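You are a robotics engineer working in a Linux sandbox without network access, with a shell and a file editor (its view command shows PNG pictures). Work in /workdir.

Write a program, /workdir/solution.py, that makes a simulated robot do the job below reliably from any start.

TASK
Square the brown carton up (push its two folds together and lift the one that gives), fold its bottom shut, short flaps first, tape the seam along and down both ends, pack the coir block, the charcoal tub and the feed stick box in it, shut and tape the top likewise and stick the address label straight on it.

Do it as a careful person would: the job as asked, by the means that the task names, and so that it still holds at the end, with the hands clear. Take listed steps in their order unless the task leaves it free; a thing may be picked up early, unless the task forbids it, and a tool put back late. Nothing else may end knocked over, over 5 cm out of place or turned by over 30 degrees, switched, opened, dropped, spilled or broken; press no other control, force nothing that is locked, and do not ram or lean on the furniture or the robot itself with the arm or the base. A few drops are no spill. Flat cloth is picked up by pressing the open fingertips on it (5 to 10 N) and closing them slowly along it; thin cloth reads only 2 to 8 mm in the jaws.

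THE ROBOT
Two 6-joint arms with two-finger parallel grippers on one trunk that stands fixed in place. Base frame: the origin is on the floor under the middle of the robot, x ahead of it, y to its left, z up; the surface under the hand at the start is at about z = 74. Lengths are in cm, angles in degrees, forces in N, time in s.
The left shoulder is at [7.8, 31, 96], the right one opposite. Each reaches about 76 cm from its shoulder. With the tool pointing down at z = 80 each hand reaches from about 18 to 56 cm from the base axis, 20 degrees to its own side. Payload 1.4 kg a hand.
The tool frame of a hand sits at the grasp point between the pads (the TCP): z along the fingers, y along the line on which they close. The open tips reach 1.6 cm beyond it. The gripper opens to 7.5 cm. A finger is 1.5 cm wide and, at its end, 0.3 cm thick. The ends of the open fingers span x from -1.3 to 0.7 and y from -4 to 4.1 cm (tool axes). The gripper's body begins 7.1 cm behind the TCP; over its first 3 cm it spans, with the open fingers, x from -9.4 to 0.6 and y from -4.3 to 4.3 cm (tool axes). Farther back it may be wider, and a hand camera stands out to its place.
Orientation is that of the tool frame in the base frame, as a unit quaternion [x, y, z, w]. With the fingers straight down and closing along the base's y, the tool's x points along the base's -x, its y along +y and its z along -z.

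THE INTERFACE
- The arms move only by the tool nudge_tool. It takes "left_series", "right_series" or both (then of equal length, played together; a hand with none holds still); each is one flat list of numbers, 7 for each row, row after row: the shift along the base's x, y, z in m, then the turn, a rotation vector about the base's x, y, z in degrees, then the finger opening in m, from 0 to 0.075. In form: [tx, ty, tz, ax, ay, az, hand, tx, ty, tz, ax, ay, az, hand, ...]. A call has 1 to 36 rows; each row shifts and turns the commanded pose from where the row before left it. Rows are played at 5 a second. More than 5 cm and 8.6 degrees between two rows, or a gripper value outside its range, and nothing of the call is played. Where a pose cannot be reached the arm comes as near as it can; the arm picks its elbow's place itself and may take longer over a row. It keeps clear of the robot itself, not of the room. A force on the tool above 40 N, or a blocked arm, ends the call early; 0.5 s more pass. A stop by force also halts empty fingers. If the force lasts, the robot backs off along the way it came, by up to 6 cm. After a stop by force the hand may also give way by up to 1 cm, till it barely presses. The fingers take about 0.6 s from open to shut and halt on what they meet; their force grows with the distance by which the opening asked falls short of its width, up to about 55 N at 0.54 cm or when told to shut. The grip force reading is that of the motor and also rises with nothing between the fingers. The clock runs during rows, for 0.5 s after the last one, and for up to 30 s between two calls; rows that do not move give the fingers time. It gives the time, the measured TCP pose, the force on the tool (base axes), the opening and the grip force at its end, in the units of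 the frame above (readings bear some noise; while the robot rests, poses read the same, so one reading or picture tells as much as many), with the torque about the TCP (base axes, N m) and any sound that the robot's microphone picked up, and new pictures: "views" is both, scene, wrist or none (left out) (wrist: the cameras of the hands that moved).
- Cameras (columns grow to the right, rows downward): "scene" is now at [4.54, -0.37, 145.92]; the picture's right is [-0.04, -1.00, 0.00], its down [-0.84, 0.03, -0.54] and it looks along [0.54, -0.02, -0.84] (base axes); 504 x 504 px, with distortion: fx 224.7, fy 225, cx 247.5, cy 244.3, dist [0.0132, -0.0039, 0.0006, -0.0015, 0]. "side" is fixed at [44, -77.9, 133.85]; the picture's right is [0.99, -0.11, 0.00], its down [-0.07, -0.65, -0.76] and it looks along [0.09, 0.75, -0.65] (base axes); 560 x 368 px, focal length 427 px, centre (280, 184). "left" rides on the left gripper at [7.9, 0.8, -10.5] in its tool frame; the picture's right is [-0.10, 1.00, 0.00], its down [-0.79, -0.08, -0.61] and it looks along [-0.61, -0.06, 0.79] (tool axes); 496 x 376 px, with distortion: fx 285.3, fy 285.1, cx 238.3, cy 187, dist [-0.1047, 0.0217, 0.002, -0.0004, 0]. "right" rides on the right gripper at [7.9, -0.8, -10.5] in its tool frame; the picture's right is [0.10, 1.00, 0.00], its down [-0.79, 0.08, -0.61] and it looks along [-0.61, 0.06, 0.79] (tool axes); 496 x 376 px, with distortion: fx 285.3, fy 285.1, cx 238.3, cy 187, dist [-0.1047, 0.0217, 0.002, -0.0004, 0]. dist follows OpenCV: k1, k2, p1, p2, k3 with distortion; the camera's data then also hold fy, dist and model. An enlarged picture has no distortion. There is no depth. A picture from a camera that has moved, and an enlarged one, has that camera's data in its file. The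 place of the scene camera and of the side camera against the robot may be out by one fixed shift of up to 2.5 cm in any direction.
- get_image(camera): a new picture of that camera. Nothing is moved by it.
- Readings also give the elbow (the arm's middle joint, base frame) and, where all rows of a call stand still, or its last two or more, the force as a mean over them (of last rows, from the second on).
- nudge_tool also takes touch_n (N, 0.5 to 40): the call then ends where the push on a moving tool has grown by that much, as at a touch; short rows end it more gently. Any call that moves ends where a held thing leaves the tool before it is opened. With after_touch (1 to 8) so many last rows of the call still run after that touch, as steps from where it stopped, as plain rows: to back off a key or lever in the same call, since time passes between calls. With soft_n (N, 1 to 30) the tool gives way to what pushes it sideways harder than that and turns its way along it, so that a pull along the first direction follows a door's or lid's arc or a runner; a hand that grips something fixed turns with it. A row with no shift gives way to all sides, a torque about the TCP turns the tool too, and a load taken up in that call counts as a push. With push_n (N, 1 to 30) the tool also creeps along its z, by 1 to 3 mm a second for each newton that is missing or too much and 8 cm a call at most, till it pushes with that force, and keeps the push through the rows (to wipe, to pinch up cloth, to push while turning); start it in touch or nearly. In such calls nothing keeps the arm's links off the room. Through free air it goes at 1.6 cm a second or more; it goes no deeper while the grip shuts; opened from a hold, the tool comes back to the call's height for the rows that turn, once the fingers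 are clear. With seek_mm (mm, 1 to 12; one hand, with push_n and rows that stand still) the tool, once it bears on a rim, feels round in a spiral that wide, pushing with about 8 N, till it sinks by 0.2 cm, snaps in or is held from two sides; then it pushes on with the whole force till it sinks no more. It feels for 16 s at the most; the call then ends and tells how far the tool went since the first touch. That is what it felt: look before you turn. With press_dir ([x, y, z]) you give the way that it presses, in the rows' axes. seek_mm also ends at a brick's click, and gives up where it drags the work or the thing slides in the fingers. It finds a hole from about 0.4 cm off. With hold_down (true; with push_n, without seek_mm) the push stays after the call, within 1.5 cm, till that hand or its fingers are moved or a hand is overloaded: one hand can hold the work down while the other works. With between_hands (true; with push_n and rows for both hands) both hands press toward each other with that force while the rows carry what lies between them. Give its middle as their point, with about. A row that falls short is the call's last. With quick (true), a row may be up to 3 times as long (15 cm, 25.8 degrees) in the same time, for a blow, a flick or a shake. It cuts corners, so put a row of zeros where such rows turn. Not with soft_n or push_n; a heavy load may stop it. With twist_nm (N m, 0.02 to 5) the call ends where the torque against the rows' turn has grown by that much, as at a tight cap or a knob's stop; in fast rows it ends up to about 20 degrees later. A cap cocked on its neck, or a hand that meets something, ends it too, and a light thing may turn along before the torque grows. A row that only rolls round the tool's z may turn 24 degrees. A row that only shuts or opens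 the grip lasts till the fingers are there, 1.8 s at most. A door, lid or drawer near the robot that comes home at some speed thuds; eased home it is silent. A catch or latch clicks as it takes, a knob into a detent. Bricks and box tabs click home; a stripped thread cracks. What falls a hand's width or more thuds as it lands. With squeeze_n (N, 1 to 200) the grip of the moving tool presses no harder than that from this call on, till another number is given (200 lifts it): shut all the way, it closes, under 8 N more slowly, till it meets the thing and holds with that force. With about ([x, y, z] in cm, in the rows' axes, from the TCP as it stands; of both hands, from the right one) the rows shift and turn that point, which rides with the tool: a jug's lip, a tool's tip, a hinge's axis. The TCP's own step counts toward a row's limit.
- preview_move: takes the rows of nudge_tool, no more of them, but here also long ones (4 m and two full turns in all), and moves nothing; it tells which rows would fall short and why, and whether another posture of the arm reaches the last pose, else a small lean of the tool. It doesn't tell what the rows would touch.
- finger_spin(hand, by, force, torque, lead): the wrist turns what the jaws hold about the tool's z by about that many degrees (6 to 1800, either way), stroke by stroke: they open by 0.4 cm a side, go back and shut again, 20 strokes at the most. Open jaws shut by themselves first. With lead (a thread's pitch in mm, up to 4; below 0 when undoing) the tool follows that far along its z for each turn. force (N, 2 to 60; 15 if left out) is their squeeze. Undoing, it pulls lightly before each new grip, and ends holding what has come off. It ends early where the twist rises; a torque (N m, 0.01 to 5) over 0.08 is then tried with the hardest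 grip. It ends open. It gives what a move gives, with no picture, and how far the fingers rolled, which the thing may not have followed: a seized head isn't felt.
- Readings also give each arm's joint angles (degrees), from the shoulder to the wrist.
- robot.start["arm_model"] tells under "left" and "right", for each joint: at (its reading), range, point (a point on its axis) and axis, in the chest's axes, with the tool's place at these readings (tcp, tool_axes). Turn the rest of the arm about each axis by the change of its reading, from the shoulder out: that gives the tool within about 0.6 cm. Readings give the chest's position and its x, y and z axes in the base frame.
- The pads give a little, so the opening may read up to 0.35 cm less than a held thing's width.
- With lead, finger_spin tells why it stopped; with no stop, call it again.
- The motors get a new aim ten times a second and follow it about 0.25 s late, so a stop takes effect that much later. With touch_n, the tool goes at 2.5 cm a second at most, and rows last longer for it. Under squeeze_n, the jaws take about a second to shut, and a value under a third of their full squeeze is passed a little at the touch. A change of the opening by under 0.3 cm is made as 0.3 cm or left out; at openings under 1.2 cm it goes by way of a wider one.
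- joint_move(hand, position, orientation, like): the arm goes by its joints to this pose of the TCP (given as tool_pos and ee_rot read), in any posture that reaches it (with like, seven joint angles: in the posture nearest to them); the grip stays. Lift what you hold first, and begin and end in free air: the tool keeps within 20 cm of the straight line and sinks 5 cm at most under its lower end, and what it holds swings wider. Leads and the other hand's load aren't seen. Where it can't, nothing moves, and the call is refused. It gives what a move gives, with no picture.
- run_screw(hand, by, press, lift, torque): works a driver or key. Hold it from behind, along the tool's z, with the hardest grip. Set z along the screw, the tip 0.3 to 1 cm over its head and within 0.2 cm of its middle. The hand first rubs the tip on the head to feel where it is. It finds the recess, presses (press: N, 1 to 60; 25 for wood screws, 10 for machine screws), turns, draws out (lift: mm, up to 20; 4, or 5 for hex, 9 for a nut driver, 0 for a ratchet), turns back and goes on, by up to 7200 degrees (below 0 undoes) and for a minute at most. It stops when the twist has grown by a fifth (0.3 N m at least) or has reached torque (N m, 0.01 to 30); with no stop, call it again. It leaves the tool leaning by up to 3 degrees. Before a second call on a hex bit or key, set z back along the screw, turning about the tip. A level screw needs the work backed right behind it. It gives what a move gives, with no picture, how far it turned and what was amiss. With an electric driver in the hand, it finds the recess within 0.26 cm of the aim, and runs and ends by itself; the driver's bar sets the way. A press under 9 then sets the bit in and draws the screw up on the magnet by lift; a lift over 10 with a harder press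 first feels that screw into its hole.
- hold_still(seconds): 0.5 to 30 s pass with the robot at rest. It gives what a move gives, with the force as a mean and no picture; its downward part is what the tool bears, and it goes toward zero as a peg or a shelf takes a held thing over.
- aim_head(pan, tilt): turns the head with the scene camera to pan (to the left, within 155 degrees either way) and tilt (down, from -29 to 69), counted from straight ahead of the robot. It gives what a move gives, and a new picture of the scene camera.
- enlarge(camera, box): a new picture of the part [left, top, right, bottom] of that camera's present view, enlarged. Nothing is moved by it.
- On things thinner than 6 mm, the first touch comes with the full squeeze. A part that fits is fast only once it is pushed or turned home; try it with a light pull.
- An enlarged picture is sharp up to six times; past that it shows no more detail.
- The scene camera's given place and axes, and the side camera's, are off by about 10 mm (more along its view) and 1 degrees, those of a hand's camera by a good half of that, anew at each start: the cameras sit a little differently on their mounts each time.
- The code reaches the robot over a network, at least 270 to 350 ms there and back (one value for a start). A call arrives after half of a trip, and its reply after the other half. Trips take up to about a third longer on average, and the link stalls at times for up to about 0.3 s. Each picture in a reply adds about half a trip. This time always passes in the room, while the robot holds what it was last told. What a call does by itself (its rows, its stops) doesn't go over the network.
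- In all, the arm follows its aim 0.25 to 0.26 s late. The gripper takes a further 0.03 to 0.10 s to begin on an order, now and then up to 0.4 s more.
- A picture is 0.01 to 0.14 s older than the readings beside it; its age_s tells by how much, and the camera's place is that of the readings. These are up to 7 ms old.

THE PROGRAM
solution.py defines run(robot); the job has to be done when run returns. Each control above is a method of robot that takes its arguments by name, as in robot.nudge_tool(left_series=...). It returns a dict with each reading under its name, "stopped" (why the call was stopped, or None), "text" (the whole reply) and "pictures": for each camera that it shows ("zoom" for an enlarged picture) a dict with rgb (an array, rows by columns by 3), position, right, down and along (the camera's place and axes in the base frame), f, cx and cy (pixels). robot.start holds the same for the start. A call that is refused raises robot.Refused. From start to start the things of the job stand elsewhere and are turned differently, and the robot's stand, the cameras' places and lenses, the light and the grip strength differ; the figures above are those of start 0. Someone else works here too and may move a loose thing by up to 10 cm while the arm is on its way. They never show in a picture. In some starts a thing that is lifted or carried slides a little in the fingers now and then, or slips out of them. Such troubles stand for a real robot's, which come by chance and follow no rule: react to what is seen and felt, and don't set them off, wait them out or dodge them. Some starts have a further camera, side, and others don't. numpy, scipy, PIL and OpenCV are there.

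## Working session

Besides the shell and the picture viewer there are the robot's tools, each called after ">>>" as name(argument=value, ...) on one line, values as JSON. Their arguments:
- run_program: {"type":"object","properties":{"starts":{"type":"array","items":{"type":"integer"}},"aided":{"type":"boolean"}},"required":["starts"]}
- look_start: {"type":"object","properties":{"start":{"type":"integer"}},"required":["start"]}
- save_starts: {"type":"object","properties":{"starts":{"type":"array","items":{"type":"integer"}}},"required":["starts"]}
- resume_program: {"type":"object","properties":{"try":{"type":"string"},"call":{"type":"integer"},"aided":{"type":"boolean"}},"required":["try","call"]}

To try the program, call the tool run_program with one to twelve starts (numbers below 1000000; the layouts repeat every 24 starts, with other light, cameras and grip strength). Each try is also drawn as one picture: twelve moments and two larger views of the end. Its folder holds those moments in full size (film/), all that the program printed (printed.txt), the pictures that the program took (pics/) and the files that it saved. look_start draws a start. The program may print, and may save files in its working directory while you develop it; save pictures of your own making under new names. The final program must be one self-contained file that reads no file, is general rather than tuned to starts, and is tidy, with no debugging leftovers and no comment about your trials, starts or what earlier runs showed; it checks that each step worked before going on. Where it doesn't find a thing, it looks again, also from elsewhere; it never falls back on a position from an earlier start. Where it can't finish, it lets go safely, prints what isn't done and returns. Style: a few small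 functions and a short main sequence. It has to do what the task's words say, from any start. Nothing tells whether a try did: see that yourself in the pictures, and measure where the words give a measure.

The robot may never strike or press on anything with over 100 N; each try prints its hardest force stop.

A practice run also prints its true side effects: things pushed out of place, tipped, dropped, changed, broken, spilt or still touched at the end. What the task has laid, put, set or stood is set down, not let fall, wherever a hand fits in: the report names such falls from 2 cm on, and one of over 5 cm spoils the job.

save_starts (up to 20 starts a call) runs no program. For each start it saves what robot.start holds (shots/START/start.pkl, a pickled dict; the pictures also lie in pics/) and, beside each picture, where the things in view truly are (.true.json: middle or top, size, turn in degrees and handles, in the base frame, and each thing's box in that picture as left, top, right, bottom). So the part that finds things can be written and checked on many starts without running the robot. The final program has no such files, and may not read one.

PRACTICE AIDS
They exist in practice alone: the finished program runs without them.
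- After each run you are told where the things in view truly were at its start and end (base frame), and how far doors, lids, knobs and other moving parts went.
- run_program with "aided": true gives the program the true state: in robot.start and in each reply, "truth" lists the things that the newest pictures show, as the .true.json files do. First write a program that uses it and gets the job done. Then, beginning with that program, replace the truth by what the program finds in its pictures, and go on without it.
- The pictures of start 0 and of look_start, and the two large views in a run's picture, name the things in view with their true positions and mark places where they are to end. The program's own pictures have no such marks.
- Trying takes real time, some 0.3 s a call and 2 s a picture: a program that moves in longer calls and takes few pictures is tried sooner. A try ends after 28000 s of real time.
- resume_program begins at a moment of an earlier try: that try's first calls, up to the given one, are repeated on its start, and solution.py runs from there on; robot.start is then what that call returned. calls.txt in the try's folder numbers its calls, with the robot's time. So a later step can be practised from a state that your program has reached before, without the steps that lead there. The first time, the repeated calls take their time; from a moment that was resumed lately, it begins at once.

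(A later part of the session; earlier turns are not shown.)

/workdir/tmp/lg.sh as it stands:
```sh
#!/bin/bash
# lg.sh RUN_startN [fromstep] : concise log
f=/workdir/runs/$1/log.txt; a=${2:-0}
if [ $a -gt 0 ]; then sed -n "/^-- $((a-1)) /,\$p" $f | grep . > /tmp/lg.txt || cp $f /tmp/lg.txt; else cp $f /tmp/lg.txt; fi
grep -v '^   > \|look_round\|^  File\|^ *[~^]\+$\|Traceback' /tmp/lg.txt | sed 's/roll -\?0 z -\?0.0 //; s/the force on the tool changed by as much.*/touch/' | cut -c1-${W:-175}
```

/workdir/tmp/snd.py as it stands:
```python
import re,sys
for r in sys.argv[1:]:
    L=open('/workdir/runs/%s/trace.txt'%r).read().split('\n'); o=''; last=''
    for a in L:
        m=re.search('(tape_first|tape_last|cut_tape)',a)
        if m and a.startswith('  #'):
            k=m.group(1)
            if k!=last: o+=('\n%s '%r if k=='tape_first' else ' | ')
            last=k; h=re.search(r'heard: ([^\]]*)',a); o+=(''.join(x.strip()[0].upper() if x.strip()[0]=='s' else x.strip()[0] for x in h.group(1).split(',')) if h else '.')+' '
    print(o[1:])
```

View /workdir/tmp/a.png

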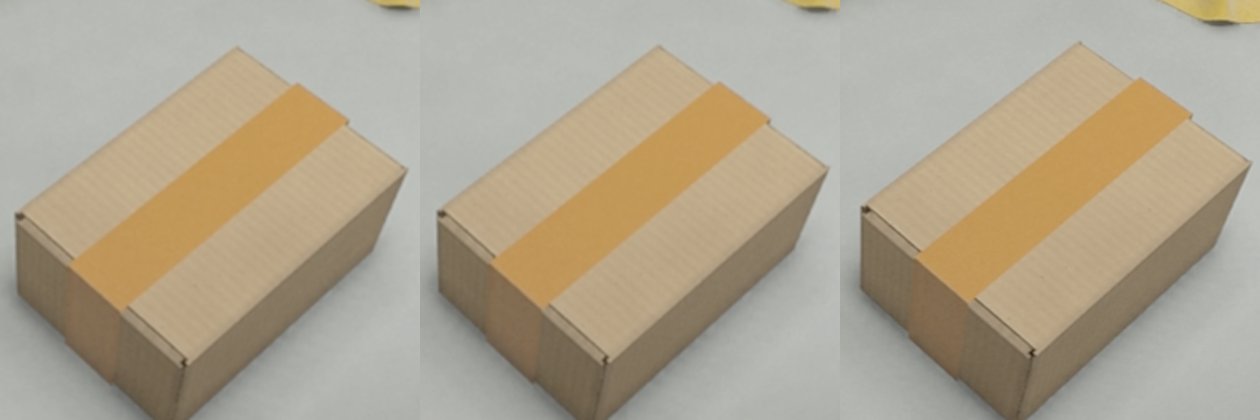

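```bash
cd /workdir && wc -l src/*.py && cat src/k_tape.py
```

```text
   205 src/a_geo.py
   118 src/b_view.py
   120 src/b_wshape.py
   137 src/c_rig.py
   122 src/d_cal.py
   118 src/dev1.py
   171 src/e_plan.py
    67 src/f_carton.py
    40 src/g_a_things.py
    76 src/g_job.py
   155 src/g_look.py
   135 src/g_see.py
   174 src/h_square.py
    37 src/harness.py
   142 src/i_turn.py
   128 src/j_flaps.py
   225 src/k_tape.py
   169 src/l_pack.py
    95 src/m_label.py
    58 src/y_main.py
  2492 total


# ---------------------------------------------------------------- the tape gun

GUN_WEIGHT, GUN_MIDDLE = 4.5, vec(2.5, 0, 2.7)
GUN_BALLS = np.array([(*(ROLL + 2.9 * heading(a)), 2.9) for a in range(0, 360, 45)]
                     + [(x, -1.7, 3, 1.6) for x in (-14, -11.5, -9, -6.5, -4)]
                     + [(14.2, -5.1, z, 1.25) for z in (1.2, 3, 4.6)] + [(12.5, -3, z, 0.8) for z in (0.8, 3, 5)])


def gun_grip(tilt, along, side):
    """The tool pose on the gun's handle; side is 1 with the hand's camera towards the roll, else -1."""
    return Pose((along, -1.7, 2.6), tool_axes(vec(sin(tilt), 0, -cos(tilt)), X * side))


TAPING_GRIP = gun_grip(10, -4.8, 1)


def grip_rooms(job, gun, grip):
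    """The margins of the open right hand on the lying gun and above it."""
    boxes = job.space.boxes([GUN], [(gun @ box, half) for box, half in KINDS[GUN].boxes[:4]])
    yield job.space.room("right", gun @ grip, boxes, 5) + 1
    yield job.space.room("right", gun @ grip + Z * 8, boxes, 5)


def take_gun(job, grip):
    pick_up(job, "right", GUN, job.places[GUN], grip, GUN_BALLS, 2.2, 5, 200)


def leave_gun(job, place):
    rig, pose = job.rig, place @ job.held["right"][1]
    job.space.travel("right", pose + Z * 4, speed=3)
    rig.feel("right", [pose + Z * 0.2], 0.7, 14)
    rig.set_grip("right", 5)
    job.release("right")
    job.put(GUN, place)
    rig.move({"right": pose + Z * 8}, speed=2)
    job.park("right")
    locate(job, GUN, radius=20)


def move_gun(job, places):
    """Carries the gun to the first of these places that can be reached."""
    locate(job, GUN)
    grips = [gun_grip(tilt, along, -1) for along in (-5, -6.5) for tilt in range(10, 51, 10)]
    place, grip = job.space.best(product(range(len(places)), range(len(grips))),
                                 lambda o: chain(grip_rooms(job, job.places[GUN], grips[o[1]]),
                                                 grip_rooms(job, places[o[0]], grips[o[1]])),
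                                 "move the tape gun", lambda o: o[0] / 50 + o[1] / 20, enough=1.5)
    take_gun(job, grips[grip])
    leave_gun(job, places[place])


def lay_gun_ready(job):
    """Lays the gun aside, turned so that the hand can take it the way round that taping needs."""
    if GUN in job.turned and min(grip_rooms(job, job.places[GUN], TAPING_GRIP)) > 0.5:
        return
    roll, things = job.homes[GUN] @ ROLL, job.space.boxes([GUN, "table"])
    gap = lambda place: things.gaps(carried(place, GUN_BALLS)).min()
    places = [placed(vec(x, y, roll[2]), rot(Z, yaw), ROLL) for x, y, yaw in product(
        np.arange(job.edge + 8, roll[0] + 1, 2), range(-62, -47, 2), (35, 42, 50, 60))]
    places = [place for place in places if gap(place) > 1.5 and min(grip_rooms(job, place, TAPING_GRIP)) > 1.2]
    move_gun(job, sorted(places, key=lambda place: norm(place @ ROLL - (41, -59, 77)) - min(gap(place), 8))[:40])
    job.turned.add(GUN)


def put_gun_back(job):
    for attempt in range(3):
        off, turn = job.places[GUN].gap(job.homes[GUN])
        if off < 2.5 and turn < 12:
            return
        move_gun(job, [job.homes[GUN] + shift for shift in (0 * X, -1.5 * X, Y - X)])
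    raise Failed("the tape gun is not back in its place")


# ---------------------------------------------------------------- taping

def seam_frame(carton, end):
    """The middle of the shut end's outer face, with y along the seam to the left and z up."""
    middle = carton.middle() + carton.pose.axes[:, 0] * end * (HEIGHT / 2 + CARD)
    return level(*middle[:2], carton.stance()[2], middle[2])


def gun_pose(seam, along, height, lean):
    """The tool pose that puts the roller there, the handle leaning ahead of it."""
    down, ahead = seam.axes @ vec(0, -sin(lean), -cos(lean)), seam.axes @ vec(0, cos(lean), -sin(lean))
    return placed(seam @ vec(0, along, height), np.column_stack([down, -ahead, cross(ahead, down)]), ROLLER) @ TAPING_GRIP


def roll_along(job, seam, points, speed=0.8):
    """Leads the roller through points: along, height, lean, and its push along and upwards."""
    held = TAPING_GRIP.inverse()
    poses = [job.press("right", job.press("right", gun_pose(seam, *point[:3]), Z * GUN_WEIGHT, held @ GUN_MIDDLE),
                       seam.axes @ vec(0, *point[3:]), held @ ROLLER) for point in points]
    job.rig.move({"right": poses}, speed=speed, rest=2)


def roller_place(job, seam):
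    return seam.inverse() @ (job.rig.pose("right") @ (TAPING_GRIP.inverse() @ ROLLER))


def tape_first_end(job, seam):
    """Rolls the tape up the first wall till the roller is felt to slip over the edge; gives the seam as felt."""
    roll_along(job, seam, [(-14, -5.5, -25, 0, 0), (-12.5, -5.5, -25, 5, 0)], 0.5)
    job.rig.heard()
    roll_along(job, seam, [(roller_place(job, seam)[1], -2.5, -25, 4.2, 0)])
    wall = roller_place(job, seam)[1]
    for height in np.arange(-1.8, 4, 0.7):
        roll_along(job, seam, [(wall, height, -25, 4.2, 0)])
        if roller_place(job, seam)[1] > wall + 1:
            seam += Z * (height - 0.5)
            roll_along(job, seam, [(wall + 1, 1.2, -25, 1, -7)])
            roll_along(job, seam, [(wall + 3, 1.2, -15, 1, -10), (-5, 1.2, 0, 1, -10), (0, 1.2, 0, 1, -10)])
            return seam
    raise Failed("the tape gun did not get over the first edge")


def tape_last_end(job, seam):
    """Rolls on till the roller is felt to drop off the edge, then down the last wall."""
    roll_along(job, seam, [(4, 1.2, 20, 1, -10), (8.5, 1.2, 45, 1, -6)])
    top = roller_place(job, seam)[2]
    for along in np.arange(9.2, 16, 0.7):
        roll_along(job, seam, [(along, 1.2, 45, 1, -6)])
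        if roller_place(job, seam)[2] < top - 0.8:
            along += 0.8
            roll_along(job, seam, [(along, -1.5, 45, -1, 0), (along, -2, 45, -4.5, 0), (along, -6, 45, -4.5, 0)])
            return along
    raise Failed("the tape gun did not get over the last edge")


def cut_tape(job, seam, along):
    """Tilts the gun till its blade meets the wall, and takes it away."""
    for lean in (35, 25, 15):
        roll_along(job, seam, [(along, -6, lean, -4.5, 0)])
        if "snap" in job.rig.heard():
            break
    roll_along(job, seam, [(along + 3, -6, lean, 0, 0), (along + 4, 3, lean, 0, 0)], 1.5)


def bear_down(job, pose, asked, force):
    """The left fingertips press down at about this pose, and harder until they feel the force."""
    for attempt in range(6):
        job.rig.move({"left": job.press("left", pose, -Z * asked)}, speed=0.6, rest=3)
        missing = force - job.rig.force("left")[2]
        if missing < 3:
            return
        asked += min(0.9 * missing, 12)
    raise Failed("the left hand found no hold on the carton")


def hold_flaps(job, seam, end):
    """The open left hand presses both long flaps shut ahead of the gun."""
    space, shut = job.space, job.around(job.carton.changed(flaps={(wall, end): 90 for wall in LONG}))
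    gun = space.balls("right", gun_pose(seam, 0, 1.2, 0))

    turns = tips_first(rot(X, -lean) @ tool_axes(-Z, Y * side) for lean in range(10, 70, 5) for side in (1, -1))
    pose = lambda axes, height: touching(seam @ vec(0, 8.5, height), seam.axes @ axes, Z, OPEN)

    def rooms(axes):
        yield space.room("left", pose(axes, 0), shut, OPEN, gun, (pose(axes, 0) @ TIP, 6))
        yield space.room("left", pose(axes, 6.5), space.boxes(), OPEN)
    choice = space.best(turns, rooms, "hold the flaps", lambda axes: 2.3 * abs(axes[1, 2] + sin(35)))
    space.travel("left", pose(choice, 6.5), width=OPEN)
    job.rig.move({"left": [job.press("left", pose(choice, height), -Z * 22 * max(0, 1 - height / 4.5))
                           for height in range(5, 0, -1)]}, speed=0.6)
    bear_down(job, pose(choice, 0), 22, 20)
    job.expect(job.carton.changed(flaps={(wall, end): 90 for wall in LONG}))
    return pose(choice, 0)


def hold_carton(job, seam):
    """The left fingertips press on the far flap, clear of the gun's way over the last edge."""
    space, boxes = job.space, job.space.boxes()
    gun = np.vstack([space.balls("right", gun_pose(seam, *point))
                     for point in ((0, 1.2, 0), (4, 1.2, 20), (8.5, 1.2, 45), (12.5, 0, 45), (12.5, -5.5, 45))])
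    turns = [axes for axes in tips_first(tool_turns(72, 12)) if axes[:, 2] @ seam.axes[:, 0] < 0.1]
    pose = lambda o: touching(seam @ vec(5.6, o[1], 0), o[0], Z)
    choice = space.best(product(turns, (2, 7)), lambda o: [space.room("left", pose(o), boxes, SHUT, gun, (pose(o) @ TIP, 6))],
                        "hold the carton", lambda o: 2 + 2 * o[0][2, 2], enough=1.5)
    space.travel("left", pose(choice) + Z * 2.5, width=SHUT)
    bear_down(job, pose(choice), 16, 23)
    return pose(choice)


def lift_off(job, pose):
    job.rig.move({"left": [pose, pose + Z * 3]}, speed=1)


def tape_is_seen(job, seam):
    """Whether the tape's red shows all along the seam and down the left wall, which the head can see."""
    top = np.array([(0, along, 0) for along in np.arange(-10, 10.1, 1.25)])
    tail = np.array([(0, LENGTH / 2 + CARD, -depth) for depth in np.arange(1.5, 4.1, 0.5)])
    view = job.rig.zoom(around_point(seam.pos, 15))
    red = lambda points: sample(tints(cv2.GaussianBlur(view.rgb, (0, 0), 1.5))[..., 0], view.pixels(seam @ points))
    redder = lambda line: np.minimum(red(line - X), red(line + X)) - (red(line - 5 * X) + red(line + 5 * X)) / 2
    return redder(top).min() > 0.04 and redder(tail).mean() > 0.022


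def tape_seam(job, end):
    shift_to(job, job.place)
    locate(job, GUN)
    lay_gun_ready(job)
    take_gun(job, TAPING_GRIP)
    seam = seam_frame(job.carton, end)
    job.space.travel("right", gun_pose(seam, -16, -5, -22))
    confirm_carton(job)
    held = hold_flaps(job, seam, end)
    see_carton(job, shut=end)
    seam = tape_first_end(job, seam_frame(job.carton, end))
    lift_off(job, held)
    held = hold_carton(job, seam)
    along = tape_last_end(job, seam)
    torn = "snap" in job.rig.heard()
    cut_tape(job, seam, along)
    lift_off(job, held)
    job.park("left")
    leave_gun(job, job.places[GUN])
    see_carton(job)
    if min(job.carton.flaps[wall, end] for wall in LONG) < 72:
        raise Failed("the tape does not hold the flaps")
    if torn or not tape_is_seen(job, seam_frame(job.carton, end)):
        raise Failed("the tape has a gap")
    job.taped.add(end)
    job.seen = job.carton.changed(flaps={(wall, end): 90 for wall in LONG + SHORT})
    job.expect(job.seen)
```

```bash
cd /workdir && cat src/m_label.py src/y_main.py src/harness.py tmp/e.py m
```

```text
# ---------------------------------------------------------------- the address label
# The label's frame has x along it, away from the end that sticks out of the feeder.

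PEELED = "peeled label"
DROOP = np.array([(4.5 * k - 3, y, -0.7 * k * k, 1) for k in (0, 1, 2) for y in (-3, 3)])


def label_grip(pitch, side, skew):
    """The tool pose that pinches the label's near end by its faces."""
    return placed(X * (1.5 - LABEL_HALF[0]), rot(Z, skew) @ tool_axes(vec(cos(pitch), 0, -sin(pitch)), Y * side), Z * TIP[2])


def label_place(job):
    """Where the poster shows the label: along the middle of one long flap."""
    return seam_frame(job.carton, TOP) @ level(3.2, 0, -90, 0)


def way_down(place, grip):
    """The hand's poses that let the label's drooping end down on the top first, then the rest."""
    return [place @ (grip + vec(ahead, 0, height)) for ahead, height in ((1.5, 8), (1.5, 5.3), (0.7, 4), (0, 2.5), (-0.3, 0.9))]


def take_label(job):
    """The left hand draws the label off its feeder."""
    locate(job, LABEL)
    rig, space, boxes = job.rig, job.space, job.space.boxes()
    pose = lambda o: job.places[LABEL] @ label_grip(o[0], *o[2:])
    away = lambda o: pose(o) - job.places[LABEL].axes[:, 0] * 10 + Z * 6

    def rooms(o):
        yield space.room("left", pose(o), boxes, 3, touch=(pose(o) @ TIP, 5))
        yield min(space.room("left", at, boxes, 3) for at in (drawn_back(pose(o), 5.5), away(o)))
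        for at in way_down(label_place(job), label_grip(*o[1:])):
            yield space.room("left", at, boxes, 1.2, touch=(at @ TIP, 5))
    choice = space.best(product(range(0, 46, 5), (20, 24, 28), (1, -1), range(-30, 31, 10)), rooms, "take the label",
                        lambda o: (abs(o[0] - 10) + o[1] - 20 + abs(o[3])) / 30, 1.5)
    space.travel("left", drawn_back(pose(choice), 5.5), width=3, rest=2)
    confirm(job, "left", LABEL)
    rig.move({"left": [drawn_back(pose(choice), 4), pose(choice)]}, speed=1, rest=2)
    rig.set_grip("left", SHUT)
    rig.move({"left": away(choice)}, speed=0.6, rest=1)
    job.hold("left", PEELED, label_grip(*choice[1:]), DROOP)


def label_is_seen(job):
    place = label_place(job)
    view = job.rig.zoom(around_point(place.pos, 14))
    sight = Sight(view, job.hidden(view, place.pos, False))
    pixels = view.pixels(place @ [(x, y, 0) for x in np.arange(-4, 4.1, 0.5) for y in np.arange(-2.5, 2.6, 0.5)])
    return np.median(sample(np.maximum(sight.evidence["card"], sight.evidence["rust"]), pixels)) < 0


def fingertip_on_label(job, spots, other=None):
    """A function that gives the right hand's pose on a spot of the label, turned so that it has room on all of these."""
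    space, boxes, place = job.space, job.space.boxes(), label_place(job)
    pose = lambda spot, axes: touching(place @ vec(*spot, 0), axes, Z)
    rooms = lambda axes: (space.room("right", pose(spot, axes), boxes, SHUT, other, (pose(spot, axes) @ TIP, 6)) for spot in spots)
    axes = space.best(tool_turns(36, 12), rooms, "press the label on", lambda axes: 4 + 4 * axes[2, 2])
    space.travel("right", pose(spots[0], axes) + Z * 2, width=SHUT)
    lower = Z * (job.rig.touch("right", -Z, 3.5).pos - pose(spots[0], axes).pos)[2]
    return lambda spot, force, height=0: job.press("right", pose(spot, axes) + lower + Z * height, -Z * force)


def lay_label(job):
    """Lays the label on the top; the right fingertips hold it while the left ones slip out."""
    rig, place = job.rig, label_place(job)
    if "left" not in job.held and not label_is_seen(job):
        take_label(job)
    if "left" in job.held:
        way = way_down(place, job.held["left"][1])
        job.space.travel("left", way[0], speed=3, rest=2)
        confirm_carton(job)
        job.release("left")
        rig.move({"left": way[1:]}, speed=0.6, rest=1)
        fingertip = fingertip_on_label(job, [(2, 0)], job.space.other("right"))
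        rig.move({"right": fingertip((2, 0), 9)}, speed=0.6, rest=1)
        rig.set_grip("left", 1.2)
        rig.move({"left": [way[-1] + place.axes @ vec(-5, 0, 2), way[-1] + place.axes @ vec(-9, 0, 4.5)]}, speed=0.6)
        rig.move({"right": fingertip((2, 0), 0, 3)}, speed=1)
    see_carton(job)
    if not label_is_seen(job):
        raise Failed("the label is not on the carton")


def press_label(job):
    """Dabs the label down all over; wiping would drag the carton."""
    spots = list(product((0, -2.4, -4.8, 2.4, 4.8), (0, -2.9, 2.9)))
    fingertip = fingertip_on_label(job, spots)
    dabs = [fingertip(spot, *state) for spot in spots for state in ((0, 1.8), (9, 0), (9, 0), (0, 1.8))]
    job.rig.move({"right": [fingertip(spots[0], 0, 1.8)] + dabs + [dabs[-1] + Z * 2]}, speed=1.2)
    job.park()
    if not label_is_seen(job):
        raise Failed("the label is not on the carton")


# ---------------------------------------------------------------- the job

def back_off(job):
    """After a step has failed: frees the hands, sets down what they hold and looks at the carton again."""
    rig = job.rig
    for hand in SIDE:
        name, grip = job.held.get(hand, (None, None))
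        if name in KINDS and rig.set_grip(hand, SHUT, rest=3) < 1:
            lost = rig.pose(hand) @ grip.inverse()
            job.put(name, level(*lost.pos[:2], bearing(lost.axes[:, 0])))
            let_go(job, hand, 3)
        elif name is None and rig.width(hand) < 7:
            let_go(job, hand, min(OPEN, rig.width(hand) + 1.5))
        job.space.withdraw(hand)
    for hand, (name, _) in list(job.held.items()):
        if name == GUN:
            leave_gun(job, job.places[GUN])
        elif name in SIZES:
            set_down(job, hand, job.places[name])
    job.park()
    if job.carton and job.seen.angle < 12 and job.carton.angle < 12:
        see_flat(job)
    elif job.carton:
        see_carton(job)


def attempt(job, step, *arguments):
    """Does a step, and after each trouble backs off and tries it anew; tells whether it got done."""
    for number in range(6):
        try:
            if number:
                back_off(job)
            step(job, *arguments)
            return True
        except (Failed, job.rig.robot.Refused) as trouble:
            print("Trouble: %s." % trouble)
    return False


STEPS = [("find the things", get_to_know),
         ("lay the tape gun ready", lay_gun_ready),
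         ("square the carton up", square_up),
         ("stand it bottom up", turn_to, 90),
         ("fold the bottom's short flaps", fold_short_flaps, BOTTOM),
         ("fold the bottom's long flaps", fold_long_flaps, BOTTOM),
         ("tape the bottom", tape_seam, BOTTOM),
         ("turn the carton upright", turn_to, 270),
         ("pack the coir block", pack, COIR, 1),
         ("pack the feed stick box", pack, FEED, -1),
         ("pack the charcoal tub", pack, TUB, 1),
         ("fold the top's short flaps", fold_short_flaps, TOP),
         ("fold the top's long flaps", fold_long_flaps, TOP),
         ("tape the top", tape_seam, TOP),
         ("put the tape gun back", put_gun_back),
         ("lay the label on", lay_label),
         ("press the label on", press_label)]

import pickle as _pk, traceback as _tb, types as _ty
class _Count:
    def __init__(s,robot,n,start): s._r=robot; s.n=n; s.start=start; s.Refused=robot.Refused
    def __getattr__(s,name):
        def call(**kw):
            s.n+=1; return getattr(s._r,name)(**kw)
        return call
def _reg():
    m=_ty.ModuleType('sol'); _sys.modules['sol']=m
    for k,v in list(globals().items()):
        if isinstance(v,type) and v.__module__ in(__name__,'builtins','sol') and k[0].isupper() and k!='Rotation':
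            try: v.__module__='sol'; setattr(m,k,v)
            except TypeError: pass
def run(robot):
    _reg(); t0=time.time()
    if _RESUME:
        n,start,job=_pk.load(open(_RESUME,'rb')); r=_Count(robot,n,start); job.rig.robot=r; job.rig.state=robot.start if 'left_tool_pos' in robot.start else job.rig.state
    else:
        r=_Count(robot,0,robot.start); job=Job(r)
    if LABEL in job.places: _put(job,LABEL,job.places[LABEL])
    JOB[0]=job; end='ok'; k=-1
    globals()['print']=log
    try:
        for k in range(_FIRST,_LAST+1):
            what,step,*args=STEPS[k]; TAG[0]=str(k)
            if _ONCE: globals()[step.__name__](job,*args)
            elif not attempt(job,globals()[step.__name__],*args): raise Failed('gave up')
            job.rig.robot=None; _pk.dump((r.n,r.start,job),open('ck_%d.pkl'%k,'wb')); job.rig.robot=r
            log('-- %d %s done, call %d, t %.0f, real %.0f'%(k,what,r.n,job.rig.state['t'],time.time()-t0))
        if 'extra' in globals(): extra(job)
    except Exception as e:
        end='FAILED %r'%e; log(_tb.format_exc()[-700:])
    del globals()['print']
    if not DRY: _pk.dump(VIEWS,open('views.pkl','wb'))
    open('log.txt','w').write('\n'.join(LOG)+'\n'); open('trace.txt','w').write('\n'.join(TRACE)+'\n')
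    print('step',k,end,'troubles',sum(l.startswith('Trouble') for l in LOG),'real %.0f'%(time.time()-t0))

def dry_hooks(g):
    st={'n':0}
    def seen(job): st['n']+=1; return st['n']>1
    g.update(tape_is_seen=lambda *a:True,label_is_seen=seen,bear_down=lambda job,pose,a,f:job.rig.move({'left':job.press('left',pose,-Z*25)}),extra=lambda job:0)
_tis=tape_is_seen
def tape_is_seen(job,seam):
    r=_tis(job,seam); log('    tape seen',r); return r
_bd=bear_down
def bear_down(job,pose,asked,force):
    n=job.rig.robot.n; _bd(job,pose,asked,force); log('    bear',job.rig.robot.n-n,'calls',job.rig.force('left').round(0))
def extra(job):
    if _LAST<16: return
    seam=seam_frame(job.carton,TOP); S=job.space
    for h,s in SIDE.items():
        tgt=seam@vec(0,11.3*s,-5); B=S.boxes(); O=S.other(h)
        opts=[(seam@vec(a,(11.3+d)*s,z),k) for a in(-8,0,8) for d in(14,20,25) for z in(8,14,20) for k in range(0,360,30)]
        P=lambda o: looking_pose(h,o[0],tgt,heading(o[1]))
        try:
            o=_best(opts,lambda o:[S.room(h,P(o),B,OPEN,O)],'look',lambda o:2-2*abs(unit(o[0]-tgt)@seam.axes[:,1]),3,2)
            S.travel(h,P(o),width=OPEN,rest=1); TAG[0]='end'; job.rig.look(h); job.park(h)
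        except Failed as e: log('no look',e)
#!/usr/bin/env python3
"""m FIRST-LAST [RUN] [+once] : builds solution.py = src/[a-y]_*.py + dev1 + tmp/e.py + harness; with RUN resumes from its ck_(FIRST-1)"""
import sys,glob,os,pickle,pickletools
os.chdir('/workdir'); fl=[x for x in sys.argv[1:] if x[0]=='+']; a=[x for x in sys.argv[1:] if x[0]!='+']
src=''.join(open(f).read() for f in sorted(glob.glob('src/[a-y]_*.py'))+['src/dev1.py','tmp/e.py'])
res=None; first,last=map(int,a[0].split('-'))
if len(a)>1:
    runs=[r for r in sorted(glob.glob('/workdir/runs/'+(a[1] if '_' in a[1] else a[1]+'*'))) if os.path.exists(r+'/ck_%d.pkl'%(first-1))]
    res=runs[-1]+'/ck_%d.pkl'%(first-1)
    n=next(arg for op,arg,_ in pickletools.genops(open(res,'rb')) if op.name.startswith('BININT'))
    print('resume',os.path.basename(runs[-1]),'call',n)
open('solution.py','w').write(src+'\n_FIRST,_LAST=%d,%d\n_RESUME=%r\n_ONCE=%r\n'%(first,last,res,'+once' in fl)+open('src/harness.py').read())
compile(open('solution.py').read(),'solution.py','exec')
```

```bash
cd /workdir && ls runs | tail -12 && python tmp/snd.py 078_start10 2>&1 | head -30 | cut -c1-260; cat src/c_rig.py
```

```text
074_start10
074_start11
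074_start12
074_start13
074_start14
074_start15
074_start8
074_start9
075_start14
076_start11
077_start10
078_start10
078_start10 r Sr . r . r . . rrrr  | rrrr r . . rrSrS  | . . . . 
078_start10 r Sr . r . . . r Srr  | rrr . . r . rSr  | S . 
078_start10 r Sr . . . . . . Srr  | rrr . . . r rSr  | S . 
078_start10 r Sr . . . . . r rrrr  | rrrr . . r rSr  | S . 
078_start10 r Sr . . . . r . rrrr  | rrrr . r . rrSr  | S . 
078_start10 r Sr . r . r . . rSr  | rrrr . . . rrSr  | S . 
# ---------------------------------------------------------------- the robot

def hand_camera(hand):
    s = SIDE[hand]
    along, down = vec(-0.61, -0.06 * s, 0.79), vec(-0.79, -0.08 * s, -0.61)
    return Pose((7.9, 0.8 * s, -10.5), tool_axes(along, cross(down, along)))


class Rig:
    """The robot, moved and read in true room coordinates."""
    sounds = ""

    def __init__(self, robot):
        self.robot, self.state = robot, robot.start
        self.arms = {hand: Arm(hand) for hand in SIDE}
        self.sent = {hand: self.read(hand) for hand in SIDE}
        self.grip = {hand: OPEN for hand in SIDE}
        self.head, self.whole = Pose(), None
        self.greys = {camera: [] for camera in ("scene", *SIDE)}

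    def read(self, hand):
        return Pose(self.state[hand + "_tool_pos"], Rotation.from_quat(self.state[hand + "_ee_rot"]).as_matrix())

    def pose(self, hand):
        return self.arms[hand].true(self.read(hand))

    def aim(self, hand):
        return self.arms[hand].true(self.sent[hand])

    def force(self, hand):
        return np.array(self.state[hand + "_wrist_force"])

    def width(self, hand):
        return self.state[hand + "_gripper_width"]

    def _steps(self, ways, grip, speed):
        """Cuts the hands' ways into rows of equal number, each a pose and an opening."""
        steps = {hand: [] for hand in ways}
        last = {hand: self.aim(hand) for hand in ways}
        for leg in zip(*ways.values()):
            gaps = [last[hand].gap(pose) for hand, pose in zip(ways, leg)]
            count = int(max(max(length / speed, angle / min(7.0, 4 * speed)) for length, angle in gaps) + 0.999) or 1
            for hand, pose in zip(ways, leg):
                opening = self.grip[hand] if grip is None else grip
                steps[hand] += [(last[hand].towards(pose, (k + 1) / count), opening) for k in range(count)]
                last[hand] = pose
        return steps

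    def _rows(self, hand, steps):
        poses = [self.sent[hand]] + [self.arms[hand].reading(pose) for pose, _ in steps]
        return np.ravel([(*(new.pos - last.pos) / 100, *rotvec(new.axes @ last.axes.T), opening / 100)
                         for last, new, (_, opening) in zip(poses, poses[1:], steps)]).tolist()

    def move(self, ways, speed=3.0, grip=None, rest=0, **options):
        """Moves hands along {hand: pose or poses}, speed cm a row; with touch_n, tells whether they went all the way."""
        ways = {hand: [way] if isinstance(way, Pose) else list(way) for hand, way in ways.items()}
        steps = self._steps(ways, grip, speed)
        steps = {hand: rows + rows[-1:] * rest for hand, rows in steps.items()}
        for first in range(0, len(next(iter(steps.values()))), 36):
            stopped = self._play({hand: rows[first:first + 36] for hand, rows in steps.items()}, options)
            if stopped and "touch_n" in options and "left the tool" not in stopped:
                return False
            if stopped:
                raise Failed("a move was " + stopped.split(";")[0])
        return True

    def _play(self, steps, options):
        self.state = self.robot.nudge_tool(**{hand + "_series": self._rows(hand, steps[hand]) for hand in steps}, **options)
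        self.sounds += "".join(line for line in self.state["text"].splitlines() if "heard" in line)
        for hand, rows in steps.items():
            self.sent[hand], self.grip[hand] = self.arms[hand].reading(rows[-1][0]), rows[-1][1]
        for hand in SIDE:
            if self.state["stopped"] or hand + " hand out of reach" in self.state["text"]:
                self.sent[hand] = self.read(hand)
        return self.state["stopped"]

    def set_grip(self, hand, width, rest=1, **options):
        self._play({hand: [(self.aim(hand), width)] * (1 + rest)}, options)
        return self.width(hand)

    def feel(self, hand, way, speed, force):
        """Follows a way until it is stopped twice at the same place; tells whether it got to the end."""
        way, stops = list(way), []
        while not self.move({hand: way}, speed=speed, rest=1, touch_n=force):
            here = self.pose(hand)
            if any(here.gap(stop)[0] < 0.2 for stop in stops):
                return False
            stops.append(here)
            while len(way) > 1 and here.gap(way[1])[0] < way[0].gap(way[1])[0]:
                way.pop(0)
        return True

    def touch(self, hand, direction, distance):
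        if self.feel(hand, [self.aim(hand) + direction * distance], 0.3, 9):
            raise Failed("the %s hand felt nothing where it should have" % hand)
        return self.pose(hand)

    def wait(self, seconds):
        self.state = self.robot.hold_still(seconds=seconds)

    def heard(self):
        """What the microphone has picked up since it was last asked."""
        sounds, self.sounds = self.sounds, ""
        return sounds

    def _view(self, camera, reply, name):
        view = View(reply["pictures"][name])
        if camera in SIDE:
            reading = self.read(camera)
            view.q, view.nominal = joints_for(camera, reading)[0], reading.inverse() @ view.camera
        else:
            view.nominal = view.camera
        greys = self.greys[camera] = (self.greys[camera] + [grey_tint(view.rgb)])[:8]
        view.source, view.grey = camera, vec(*np.percentile(greys, 25, axis=0)[:2], np.median(greys, 0)[2])
        return self.locate(view)

    def locate(self, view):
        """Gives a view its camera's true pose."""
        known = view.source in SIDE
        view.camera = self.arms[view.source].camera(view.q, view.nominal) if known else self.head @ view.nominal
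        return view

    def look(self, camera):
        return self._view(camera, self.robot.get_image(camera=camera), camera)

    def face_table(self):
        self.whole = self._view("scene", self.robot.aim_head(pan=-15, tilt=58), "scene")

    def zoom(self, points):
        """An enlarged picture of the scene camera round these points."""
        whole = self.locate(self.whole)
        pixels = whole.pixels(points)
        low, high = pixels.min(0), pixels.max(0)
        half = whole.size * min(0.5, max(((high - low) / whole.size).max() / 2, 0.06))
        middle = np.clip((low + high) / 2, half, whole.size - half)
        box = [float(value) for value in (*(middle - half), *(middle + half))]
        return self._view("scene", self.robot.enlarge(camera="scene", box=box), "zoom")
```

```bash
cd /workdir && cat src/g_job.py src/dev1.py; tmp/lg.sh 078_start10 13 | head -40 | cut -c1-200
```

```text
# ---------------------------------------------------------------- the job's state

PARK = {"left": Pose((24, 42, 99), DOWN), "right": Pose((20, -57, 100), rot(Z, -45) @ DOWN)}


def other_hand(hand):
    return "left" if hand == "right" else "right"


def touching(point, axes, normal, width=SHUT):
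    """The pose with these axes whose fingertips just touch the plane through a point."""
    pose = placed(point, axes, TIP)
    balls = carried(pose, hand_balls(width)[:2 * len(FINGER)])
    return pose - normal * ((balls[:, :3] - point) @ normal - balls[:, 3]).min()


def tips_first(turns, normal=Z):
    """Those tool axes with which the fingertips touch a plane first, not the fingers' sloping backs."""
    return [axes for axes in turns if (touching(0 * Z, axes, normal) @ TIP) @ normal < 0.5]


def drawn_back(pose, distance):
    return pose @ Pose(-Z * distance)


class Job:
    """The robot and what it knows of the things."""

    def __init__(self, robot):
        self.rig = Rig(robot)
        self.space = Space(self.rig)
        self.places, self.held, self.turned, self.edge = {}, {}, set(), 19.0
        self.carton, self.seen, self.taped = None, None, set()

    def expect(self, carton):
        self.carton = carton
        self.space.things["carton"] = carton.boxes()

    def put(self, name, pose):
        self.places[name] = pose
        self.space.things[name] = [(pose @ box, half) for box, half in KINDS[name].boxes]

    def hold(self, hand, name, grip, balls):
        """Notes that a hand has taken a thing; grip is the tool's pose in the thing's frame."""
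        self.space.things.pop(name, None)
        self.held[hand] = name, grip
        self.space.loads[hand] = carried(grip.inverse(), balls)

    def release(self, hand):
        self.held.pop(hand, None)
        self.space.loads[hand] = np.zeros((0, 4))

    def around(self, carton, without=(), more=()):
        """The obstacles, with the carton as given."""
        return self.space.boxes(["carton"], carton.boxes(without) + list(more))

    def park(self, *hands):
        for hand in hands or SIDE:
            if self.rig.read(hand).gap(PARK[hand])[0] > 4:
                self.space.travel(hand, self.rig.arms[hand].true(PARK[hand]))

    def pinch(self, hand):
        if not 0.12 < self.rig.set_grip(hand, SHUT) < 0.6:
            raise Failed("the %s hand did not get hold of the flap" % hand)

    def press(self, hand, pose, force, at=TIP):
        return self.rig.arms[hand].pressing(pose, force, at)

    def hidden(self, view, point, carton=True):
        """Marks where the arms or the carton may stand between the camera and a point."""
        nearer = lambda at: norm(at - view.camera.pos) < norm(point - view.camera.pos) + 1
        balls = np.vstack([self.space.balls(hand, self.rig.pose(hand), load=False) for hand in SIDE])
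        boxes = self.space.things.get("carton", []) if carton else []
        return covered(view, [ball for ball in balls if nearer(ball[:3])], [box for box in boxes if nearer(box[0].pos)])
import time, sys as _sys
np.set_printoptions(precision=2, suppress=True, linewidth=200)
DRY=False; VIEWS=[]; TAG=['']; LOG=[]; TRACE=[]; JOB=[None]
def log(*a): s=' '.join(str(x) for x in a); LOG.append(s); TRACE.append(s)
def tdict(r): return {t['name']:t for t in r.get('truth') or []}
def flat_truth(T):
    b=T['brown carton back wall']; yaw=bearing(-np.array(b['axis'])); c=np.array(b['centre'])+15*heading(yaw+90); return level(c[0],c[1],yaw)
TN={COIR:COIR,FEED:FEED,TUB:TUB,GUN:'green tape gun',LABEL:LABEL}
def thing_truth(n,t):
    x=t[TN[n]]; return level(*x['centre'][:2],x['yaw']+90*(n==LABEL),KINDS[n].z)
def box(c,h): return np.array([np.array(c)+vec(a,b,0)*h for a in(-1,1) for b in(-1,1)])
def ortho(view,origin,ex,ey,x0,x1,y0,y1,k=30,grid=True):
    xs=np.arange(x0,x1,1/k); ys=np.arange(y1,y0,-1/k); P=origin+xs[None,:,None]*ex+ys[:,None,None]*ey
    px=view.pixels(P).astype(np.float32); im=cv2.remap(view.rgb,px[...,0],px[...,1],cv2.INTER_CUBIC).copy()
    if grid:
        for x in range(int(np.ceil(x0)),int(x1)+1):
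            for y in range(int(np.ceil(y0)),int(y1)+1): cv2.circle(im,(int((x-x0)*k),int((y1-y)*k)),2 if x%5==0 and y%5==0 else 1,(255,0,0) if x and y else (0,255,0),-1)
    return im
Pose.__repr__=lambda p:'P(%.1f,%.1f,%.1f;%.0f)'%(*p.pos,bearing(p.axes[:,0]))
def caller(skip=('move','feel','pinch','let_go','set_grip','touch','travel','park','_dbg','<lambda>','clamp','roll_along','_v2','zoom','look','_view')):
    f=_sys._getframe(2); via=''
    while f.f_code.co_name in skip: via=f.f_code.co_name[:4]+'.'; f=f.f_back
    return '%s:%d %s'%(f.f_code.co_name,f.f_lineno,via)
def fit_carton(t,prior):
    c=prior.changed(); obs={}
    for n,x in t.items():
        if n.startswith('brown carton') and 'now' in x:
            w=n.split()[2:]
            if w[1]=='wall':
                c.angle=180-x['now'] if w[0]=='back' else x['now']; obs[w[0]]=x['centre']
            else:
                k=(w[0],BOTTOM if w[1]=='bottom' else TOP); c.flaps[k]=x['now']; obs[k]=x['centre']
    if 'brown carton' in t: obs['front']=t['brown carton']['centre']
    c.err=9; c.obs=set(obs)
    if len(obs)<3: return c
    P=c.changed(pose=Pose()).panels(); a=np.array([P[k][0].pos for k in obs]); b=np.array(list(obs.values()))
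    R=Rotation.align_vectors(b-b.mean(0),a-a.mean(0))[0].as_matrix(); c.pose=Pose(b.mean(0)-R@a.mean(0),R); c.err=abs(c.pose@a-b).max(); return c
def cstr(c):
    return 'C%s roll %.0f z %.1f ang %.0f '%(c.stance().round(1),np.degrees(c.pose.axes[2,1]),c.corners()[:,2].min()-TABLE,c.angle)+' '.join('%s%s=%.0f'%(k[0][0],'bt'[k[1]>0],a) for k,a in sorted(c.flaps.items(),key=lambda i:i[0][::-1]) if abs(a)>1.5 and k in getattr(c,'obs',[k]))
_play=Rig._play
def _dbg(s,series,options):
    who=caller(); stop=_play(s,series,options); st=s.state; o='  #%d t%.0f %s'%(s.robot.n,st['t'],who)
    for h in series:
        p=s.pose(h); o+=' %s tip%s lag%s F%s w%.2f'%(h[0].upper(),(p@TIP).round(1),(p@TIP-s.aim(h)@TIP).round(1),s.force(h).round(0),s.width(h))
    o+=''.join(' ['+l[:60]+']' for l in st['text'].split('\n') if 'heard' in l)
    t=tdict(st)
    if t and getattr(JOB[0],'carton',None):
        c=fit_carton(t,JOB[0].carton)
        if c.err<9: o+='\n         '+cstr(c)
        for h,(n,g) in JOB[0].held.items():
            if TN.get(n) in t: o+=' | %s in hand %s'%(n[:4],((s.pose(h)@g.inverse()).inverse()@t[TN[n]]['centre']).round(1))
    TRACE.append(o)
    if (stop or 'out of reach' in st['text']) and 'touc' not in who:
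        log('  !! #%d %s'%(s.robot.n,who),[l[:170] for l in st['text'].split('\n') if 'reach' in l or l.startswith('stopped')])
    return stop
Rig._play=_dbg
def why(S,h,pose,boxes,width,other=None):
    q,m=S.rig.arms[h].joints(pose); b=S.balls(h,pose,width,q); g=boxes.gaps(b)
    return 'q%s m%.0f box%.1f@%d stand%.1f'%(q.round(0),m,g.min(),g.argmin(),S.stand.gaps(b[:-2]).min())+('' if other is None else ' other%.1f'%ball_gap(b,other))
_best=Space.best
def _fmt(o): return ' '.join(str((x[:,2].round(1),x[:,0].round(1)) if getattr(x,'shape',0)==(3,3) else _fmt(x) if isinstance(x,tuple) else round(float(x),2) if isinstance(x,(float,np.floating)) else x) for x in (o if isinstance(o,tuple) else [o]))
def _best2(options,rooms,what,*a,**k):
    options=list(options); t0=time.process_time()
    try:
        o=_best(options,rooms,what,*a,**k)
        log('   >',what,_fmt(o),'room %.1f'%min(rooms(o)),'%.0fs'%(time.process_time()-t0)); return o
    except Failed:
        R=sorted([(-min(r),i,r) for i in range(0,len(options),1+len(options)//400) for r in [list(rooms(options[i]))]])
        for _,i,r in R[:2]: log('   no',what,_fmt(options[i]),np.array(r))
        if not R: log('   no options',what)
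        raise
Space.best=staticmethod(_best2)
_v=Rig._view
def _v2(s,camera,reply,name):
    v=_v(s,camera,reply,name); v.truth=tdict(reply); v.tag=TAG[0]+' '+caller(); v.call=s.robot.n; job=JOB[0]
    v.prior=getattr(job,'carton',None); v.places=dict(job.places); v.held=dict(job.held); v.hands={h:s.pose(h) for h in SIDE}
    v.balls=np.vstack([job.space.balls(h,s.pose(h)) for h in SIDE]); VIEWS.append(v); return v
Rig._view=_v2
def sidezoom(rig,centre,half):
    r=rig.robot
    if 'side' not in r.start['pictures']: return {}
    v=View(r.start['pictures']['side']); p=v.pixels(centre); k=half*v.focal[0]/norm(centre-v.camera.pos); kx=k*560/368
    return tdict(r.enlarge(camera='side',box=[float(max(0,p[0]-kx)),float(max(0,p[1]-k)),float(min(560,p[0]+kx)),float(min(368,p[1]+k))]))
_put=Job.put
def _put2(job,n,pose):
    _put(job,n,pose); t=VIEWS[-1].truth if VIEWS else {}; who=caller(())
    if TN[n] in t and who.split(':')[0] in('locate','confirm','look_round'):
        T=thing_truth(n,t); log('    %s %s %s err %s %.0f'%(who,n[:6],pose,(pose.pos-T.pos)[:2].round(1),wrap(bearing(pose.axes[:,0])-bearing(T.axes[:,0]),180)*(n!=TUB)))
Job.put=_put2
_la=look_again
def look_again(job,view,kind,before):
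    p=_la(job,view,kind,before)
    if p is None or kind is FLAT: log('    again',before,p)
    return p
def true_carton(job,v):
    t=dict(v.truth)
    if t and len([n for n in t if n.startswith('brown carton')])<7: t.update(sidezoom(job.rig,job.carton.middle(),20))
    v.true=fit_carton(t,job.carton); return v.true
def cdiff(c,t):
    if t.err>1: return 'no truth'
    fl=[k for k in c.flaps if k in t.obs and abs(c.flaps[k]-t.flaps[k])>3]
    return 'err %s ang %+.0f '%((c.stance()-t.stance()).round(1),c.angle-t.angle)+' '.join('%s%s %.0f/%.0f'%(k[0][0],'bt'[k[1]>0],c.flaps[k],t.flaps[k]) for k in fl)
_cl=carton_likenesses; _LK=[]
def carton_likenesses(job,radius):
    _LK.append(_cl(job,radius)); return _LK[-1]
_see=see_carton
def see_carton(job,shut=None):
    _LK.clear()
    try: _see(job,shut)
    finally:
        if _LK:
            f=_LK[-1][1]; f.view.fit=job.carton
            log('    saw',cstr(job.carton),'q%.2f'%f.quality(job.carton),'SEARCHED'*(len(_LK)>3),cdiff(job.carton,true_carton(job,f.view)))
_cc=confirm_carton
def confirm_carton(job):
    try: _cc(job)
    except Failed:
        c=_LK[-1][0]; c.view.true=fit_carton(c.view.truth,job.carton); log('    confirm failed',cdiff(job.carton,c.view.true)); raise
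-- 12 fold the top's long flaps done, call 443, t 1462, real 443
    locate:1096  tape g P(38.4,-63.0,74.0;34) err [-0.3  0.3] 1
    confirm:1130  tape g P(38.8,-63.6,74.0;33) err [ 0.1 -0.3] 0
    confirm:1130  tape g P(38.9,-63.8,74.0;33) err [ 0.2 -0.5] -0
    bear 1 calls [-3.  4. 28.]
    bear 2 calls [ 1. -1. 22.]
    locate:1096  tape g P(38.1,-63.6,74.0;32) err [-0.3  0.3] 0
Trouble: the tape has a gap.
    locate:1096  tape g P(38.2,-63.7,74.0;32) err [-0.2  0.2] -0
    confirm:1130  tape g P(38.5,-64.3,74.0;32) err [ 0.1 -0.4] 0
    confirm:1130  tape g P(38.7,-64.4,74.0;32) err [ 0.3 -0.5] 0
    bear 1 calls [-8.  9. 32.]
    bear 2 calls [ 0. -0. 24.]
    locate:1096  tape g P(38.3,-64.3,74.0;33) err [-0.1  0.1] 1
Trouble: the tape has a gap.
    locate:1096  tape g P(38.3,-64.3,74.0;32) err [-0.1  0.1] -0
    confirm:1130  tape g P(38.4,-64.8,74.0;32) err [ 0.  -0.4] 0
    confirm:1130  tape g P(38.4,-64.8,74.0;33) err [ 0.  -0.4] 1
    bear 1 calls [-6.  8. 31.]
    bear 2 calls [-1. -0. 22.]
    locate:1096  tape g P(38.5,-64.6,74.0;32) err [-0.2  0.1] -0
Trouble: the tape has a gap.
    locate:1096  tape g P(38.5,-64.5,74.0;32) err [-0.2  0.2] -0
    confirm:1130  tape g P(38.8,-65.0,74.0;32) err [ 0.1 -0.3] 0
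    confirm:1130  tape g P(38.8,-65.2,74.0;33) err [ 0.1 -0.5] 1
    bear 1 calls [-6.  6. 29.]
    bear 2 calls [-1.  1. 21.]
    locate:1096  tape g P(38.7,-65.1,74.0;32) err [-0.2  0.2] -0
Trouble: the tape has a gap.
    locate:1096  tape g P(38.7,-65.0,74.0;31) err [-0.2  0.3] -1
    confirm:1130  tape g P(39.0,-65.7,74.0;32) err [ 0.1 -0.4] -0
    confirm:1130  tape g P(39.0,-65.7,74.0;32) err [ 0.1 -0.4] -0
    bear 1 calls [-6.  7. 26.]
    bear 2 calls [ 1.  7. 22.]
    locate:1096  tape g P(38.6,-65.6,74.0;32) err [-0.3  0.2] 1
Trouble: the tape has a gap.
    locate:1096  tape g P(38.6,-65.6,74.0;30) err [-0.3  0.2] -1
    confirm:1130  tape g P(38.9,-66.2,74.0;31) err [-0.  -0.4] -0
    confirm:1130  tape g P(38.9,-66.2,74.0;31) err [ 0.  -0.4] 0
    bear 1 calls [-6.  3. 28.]
```

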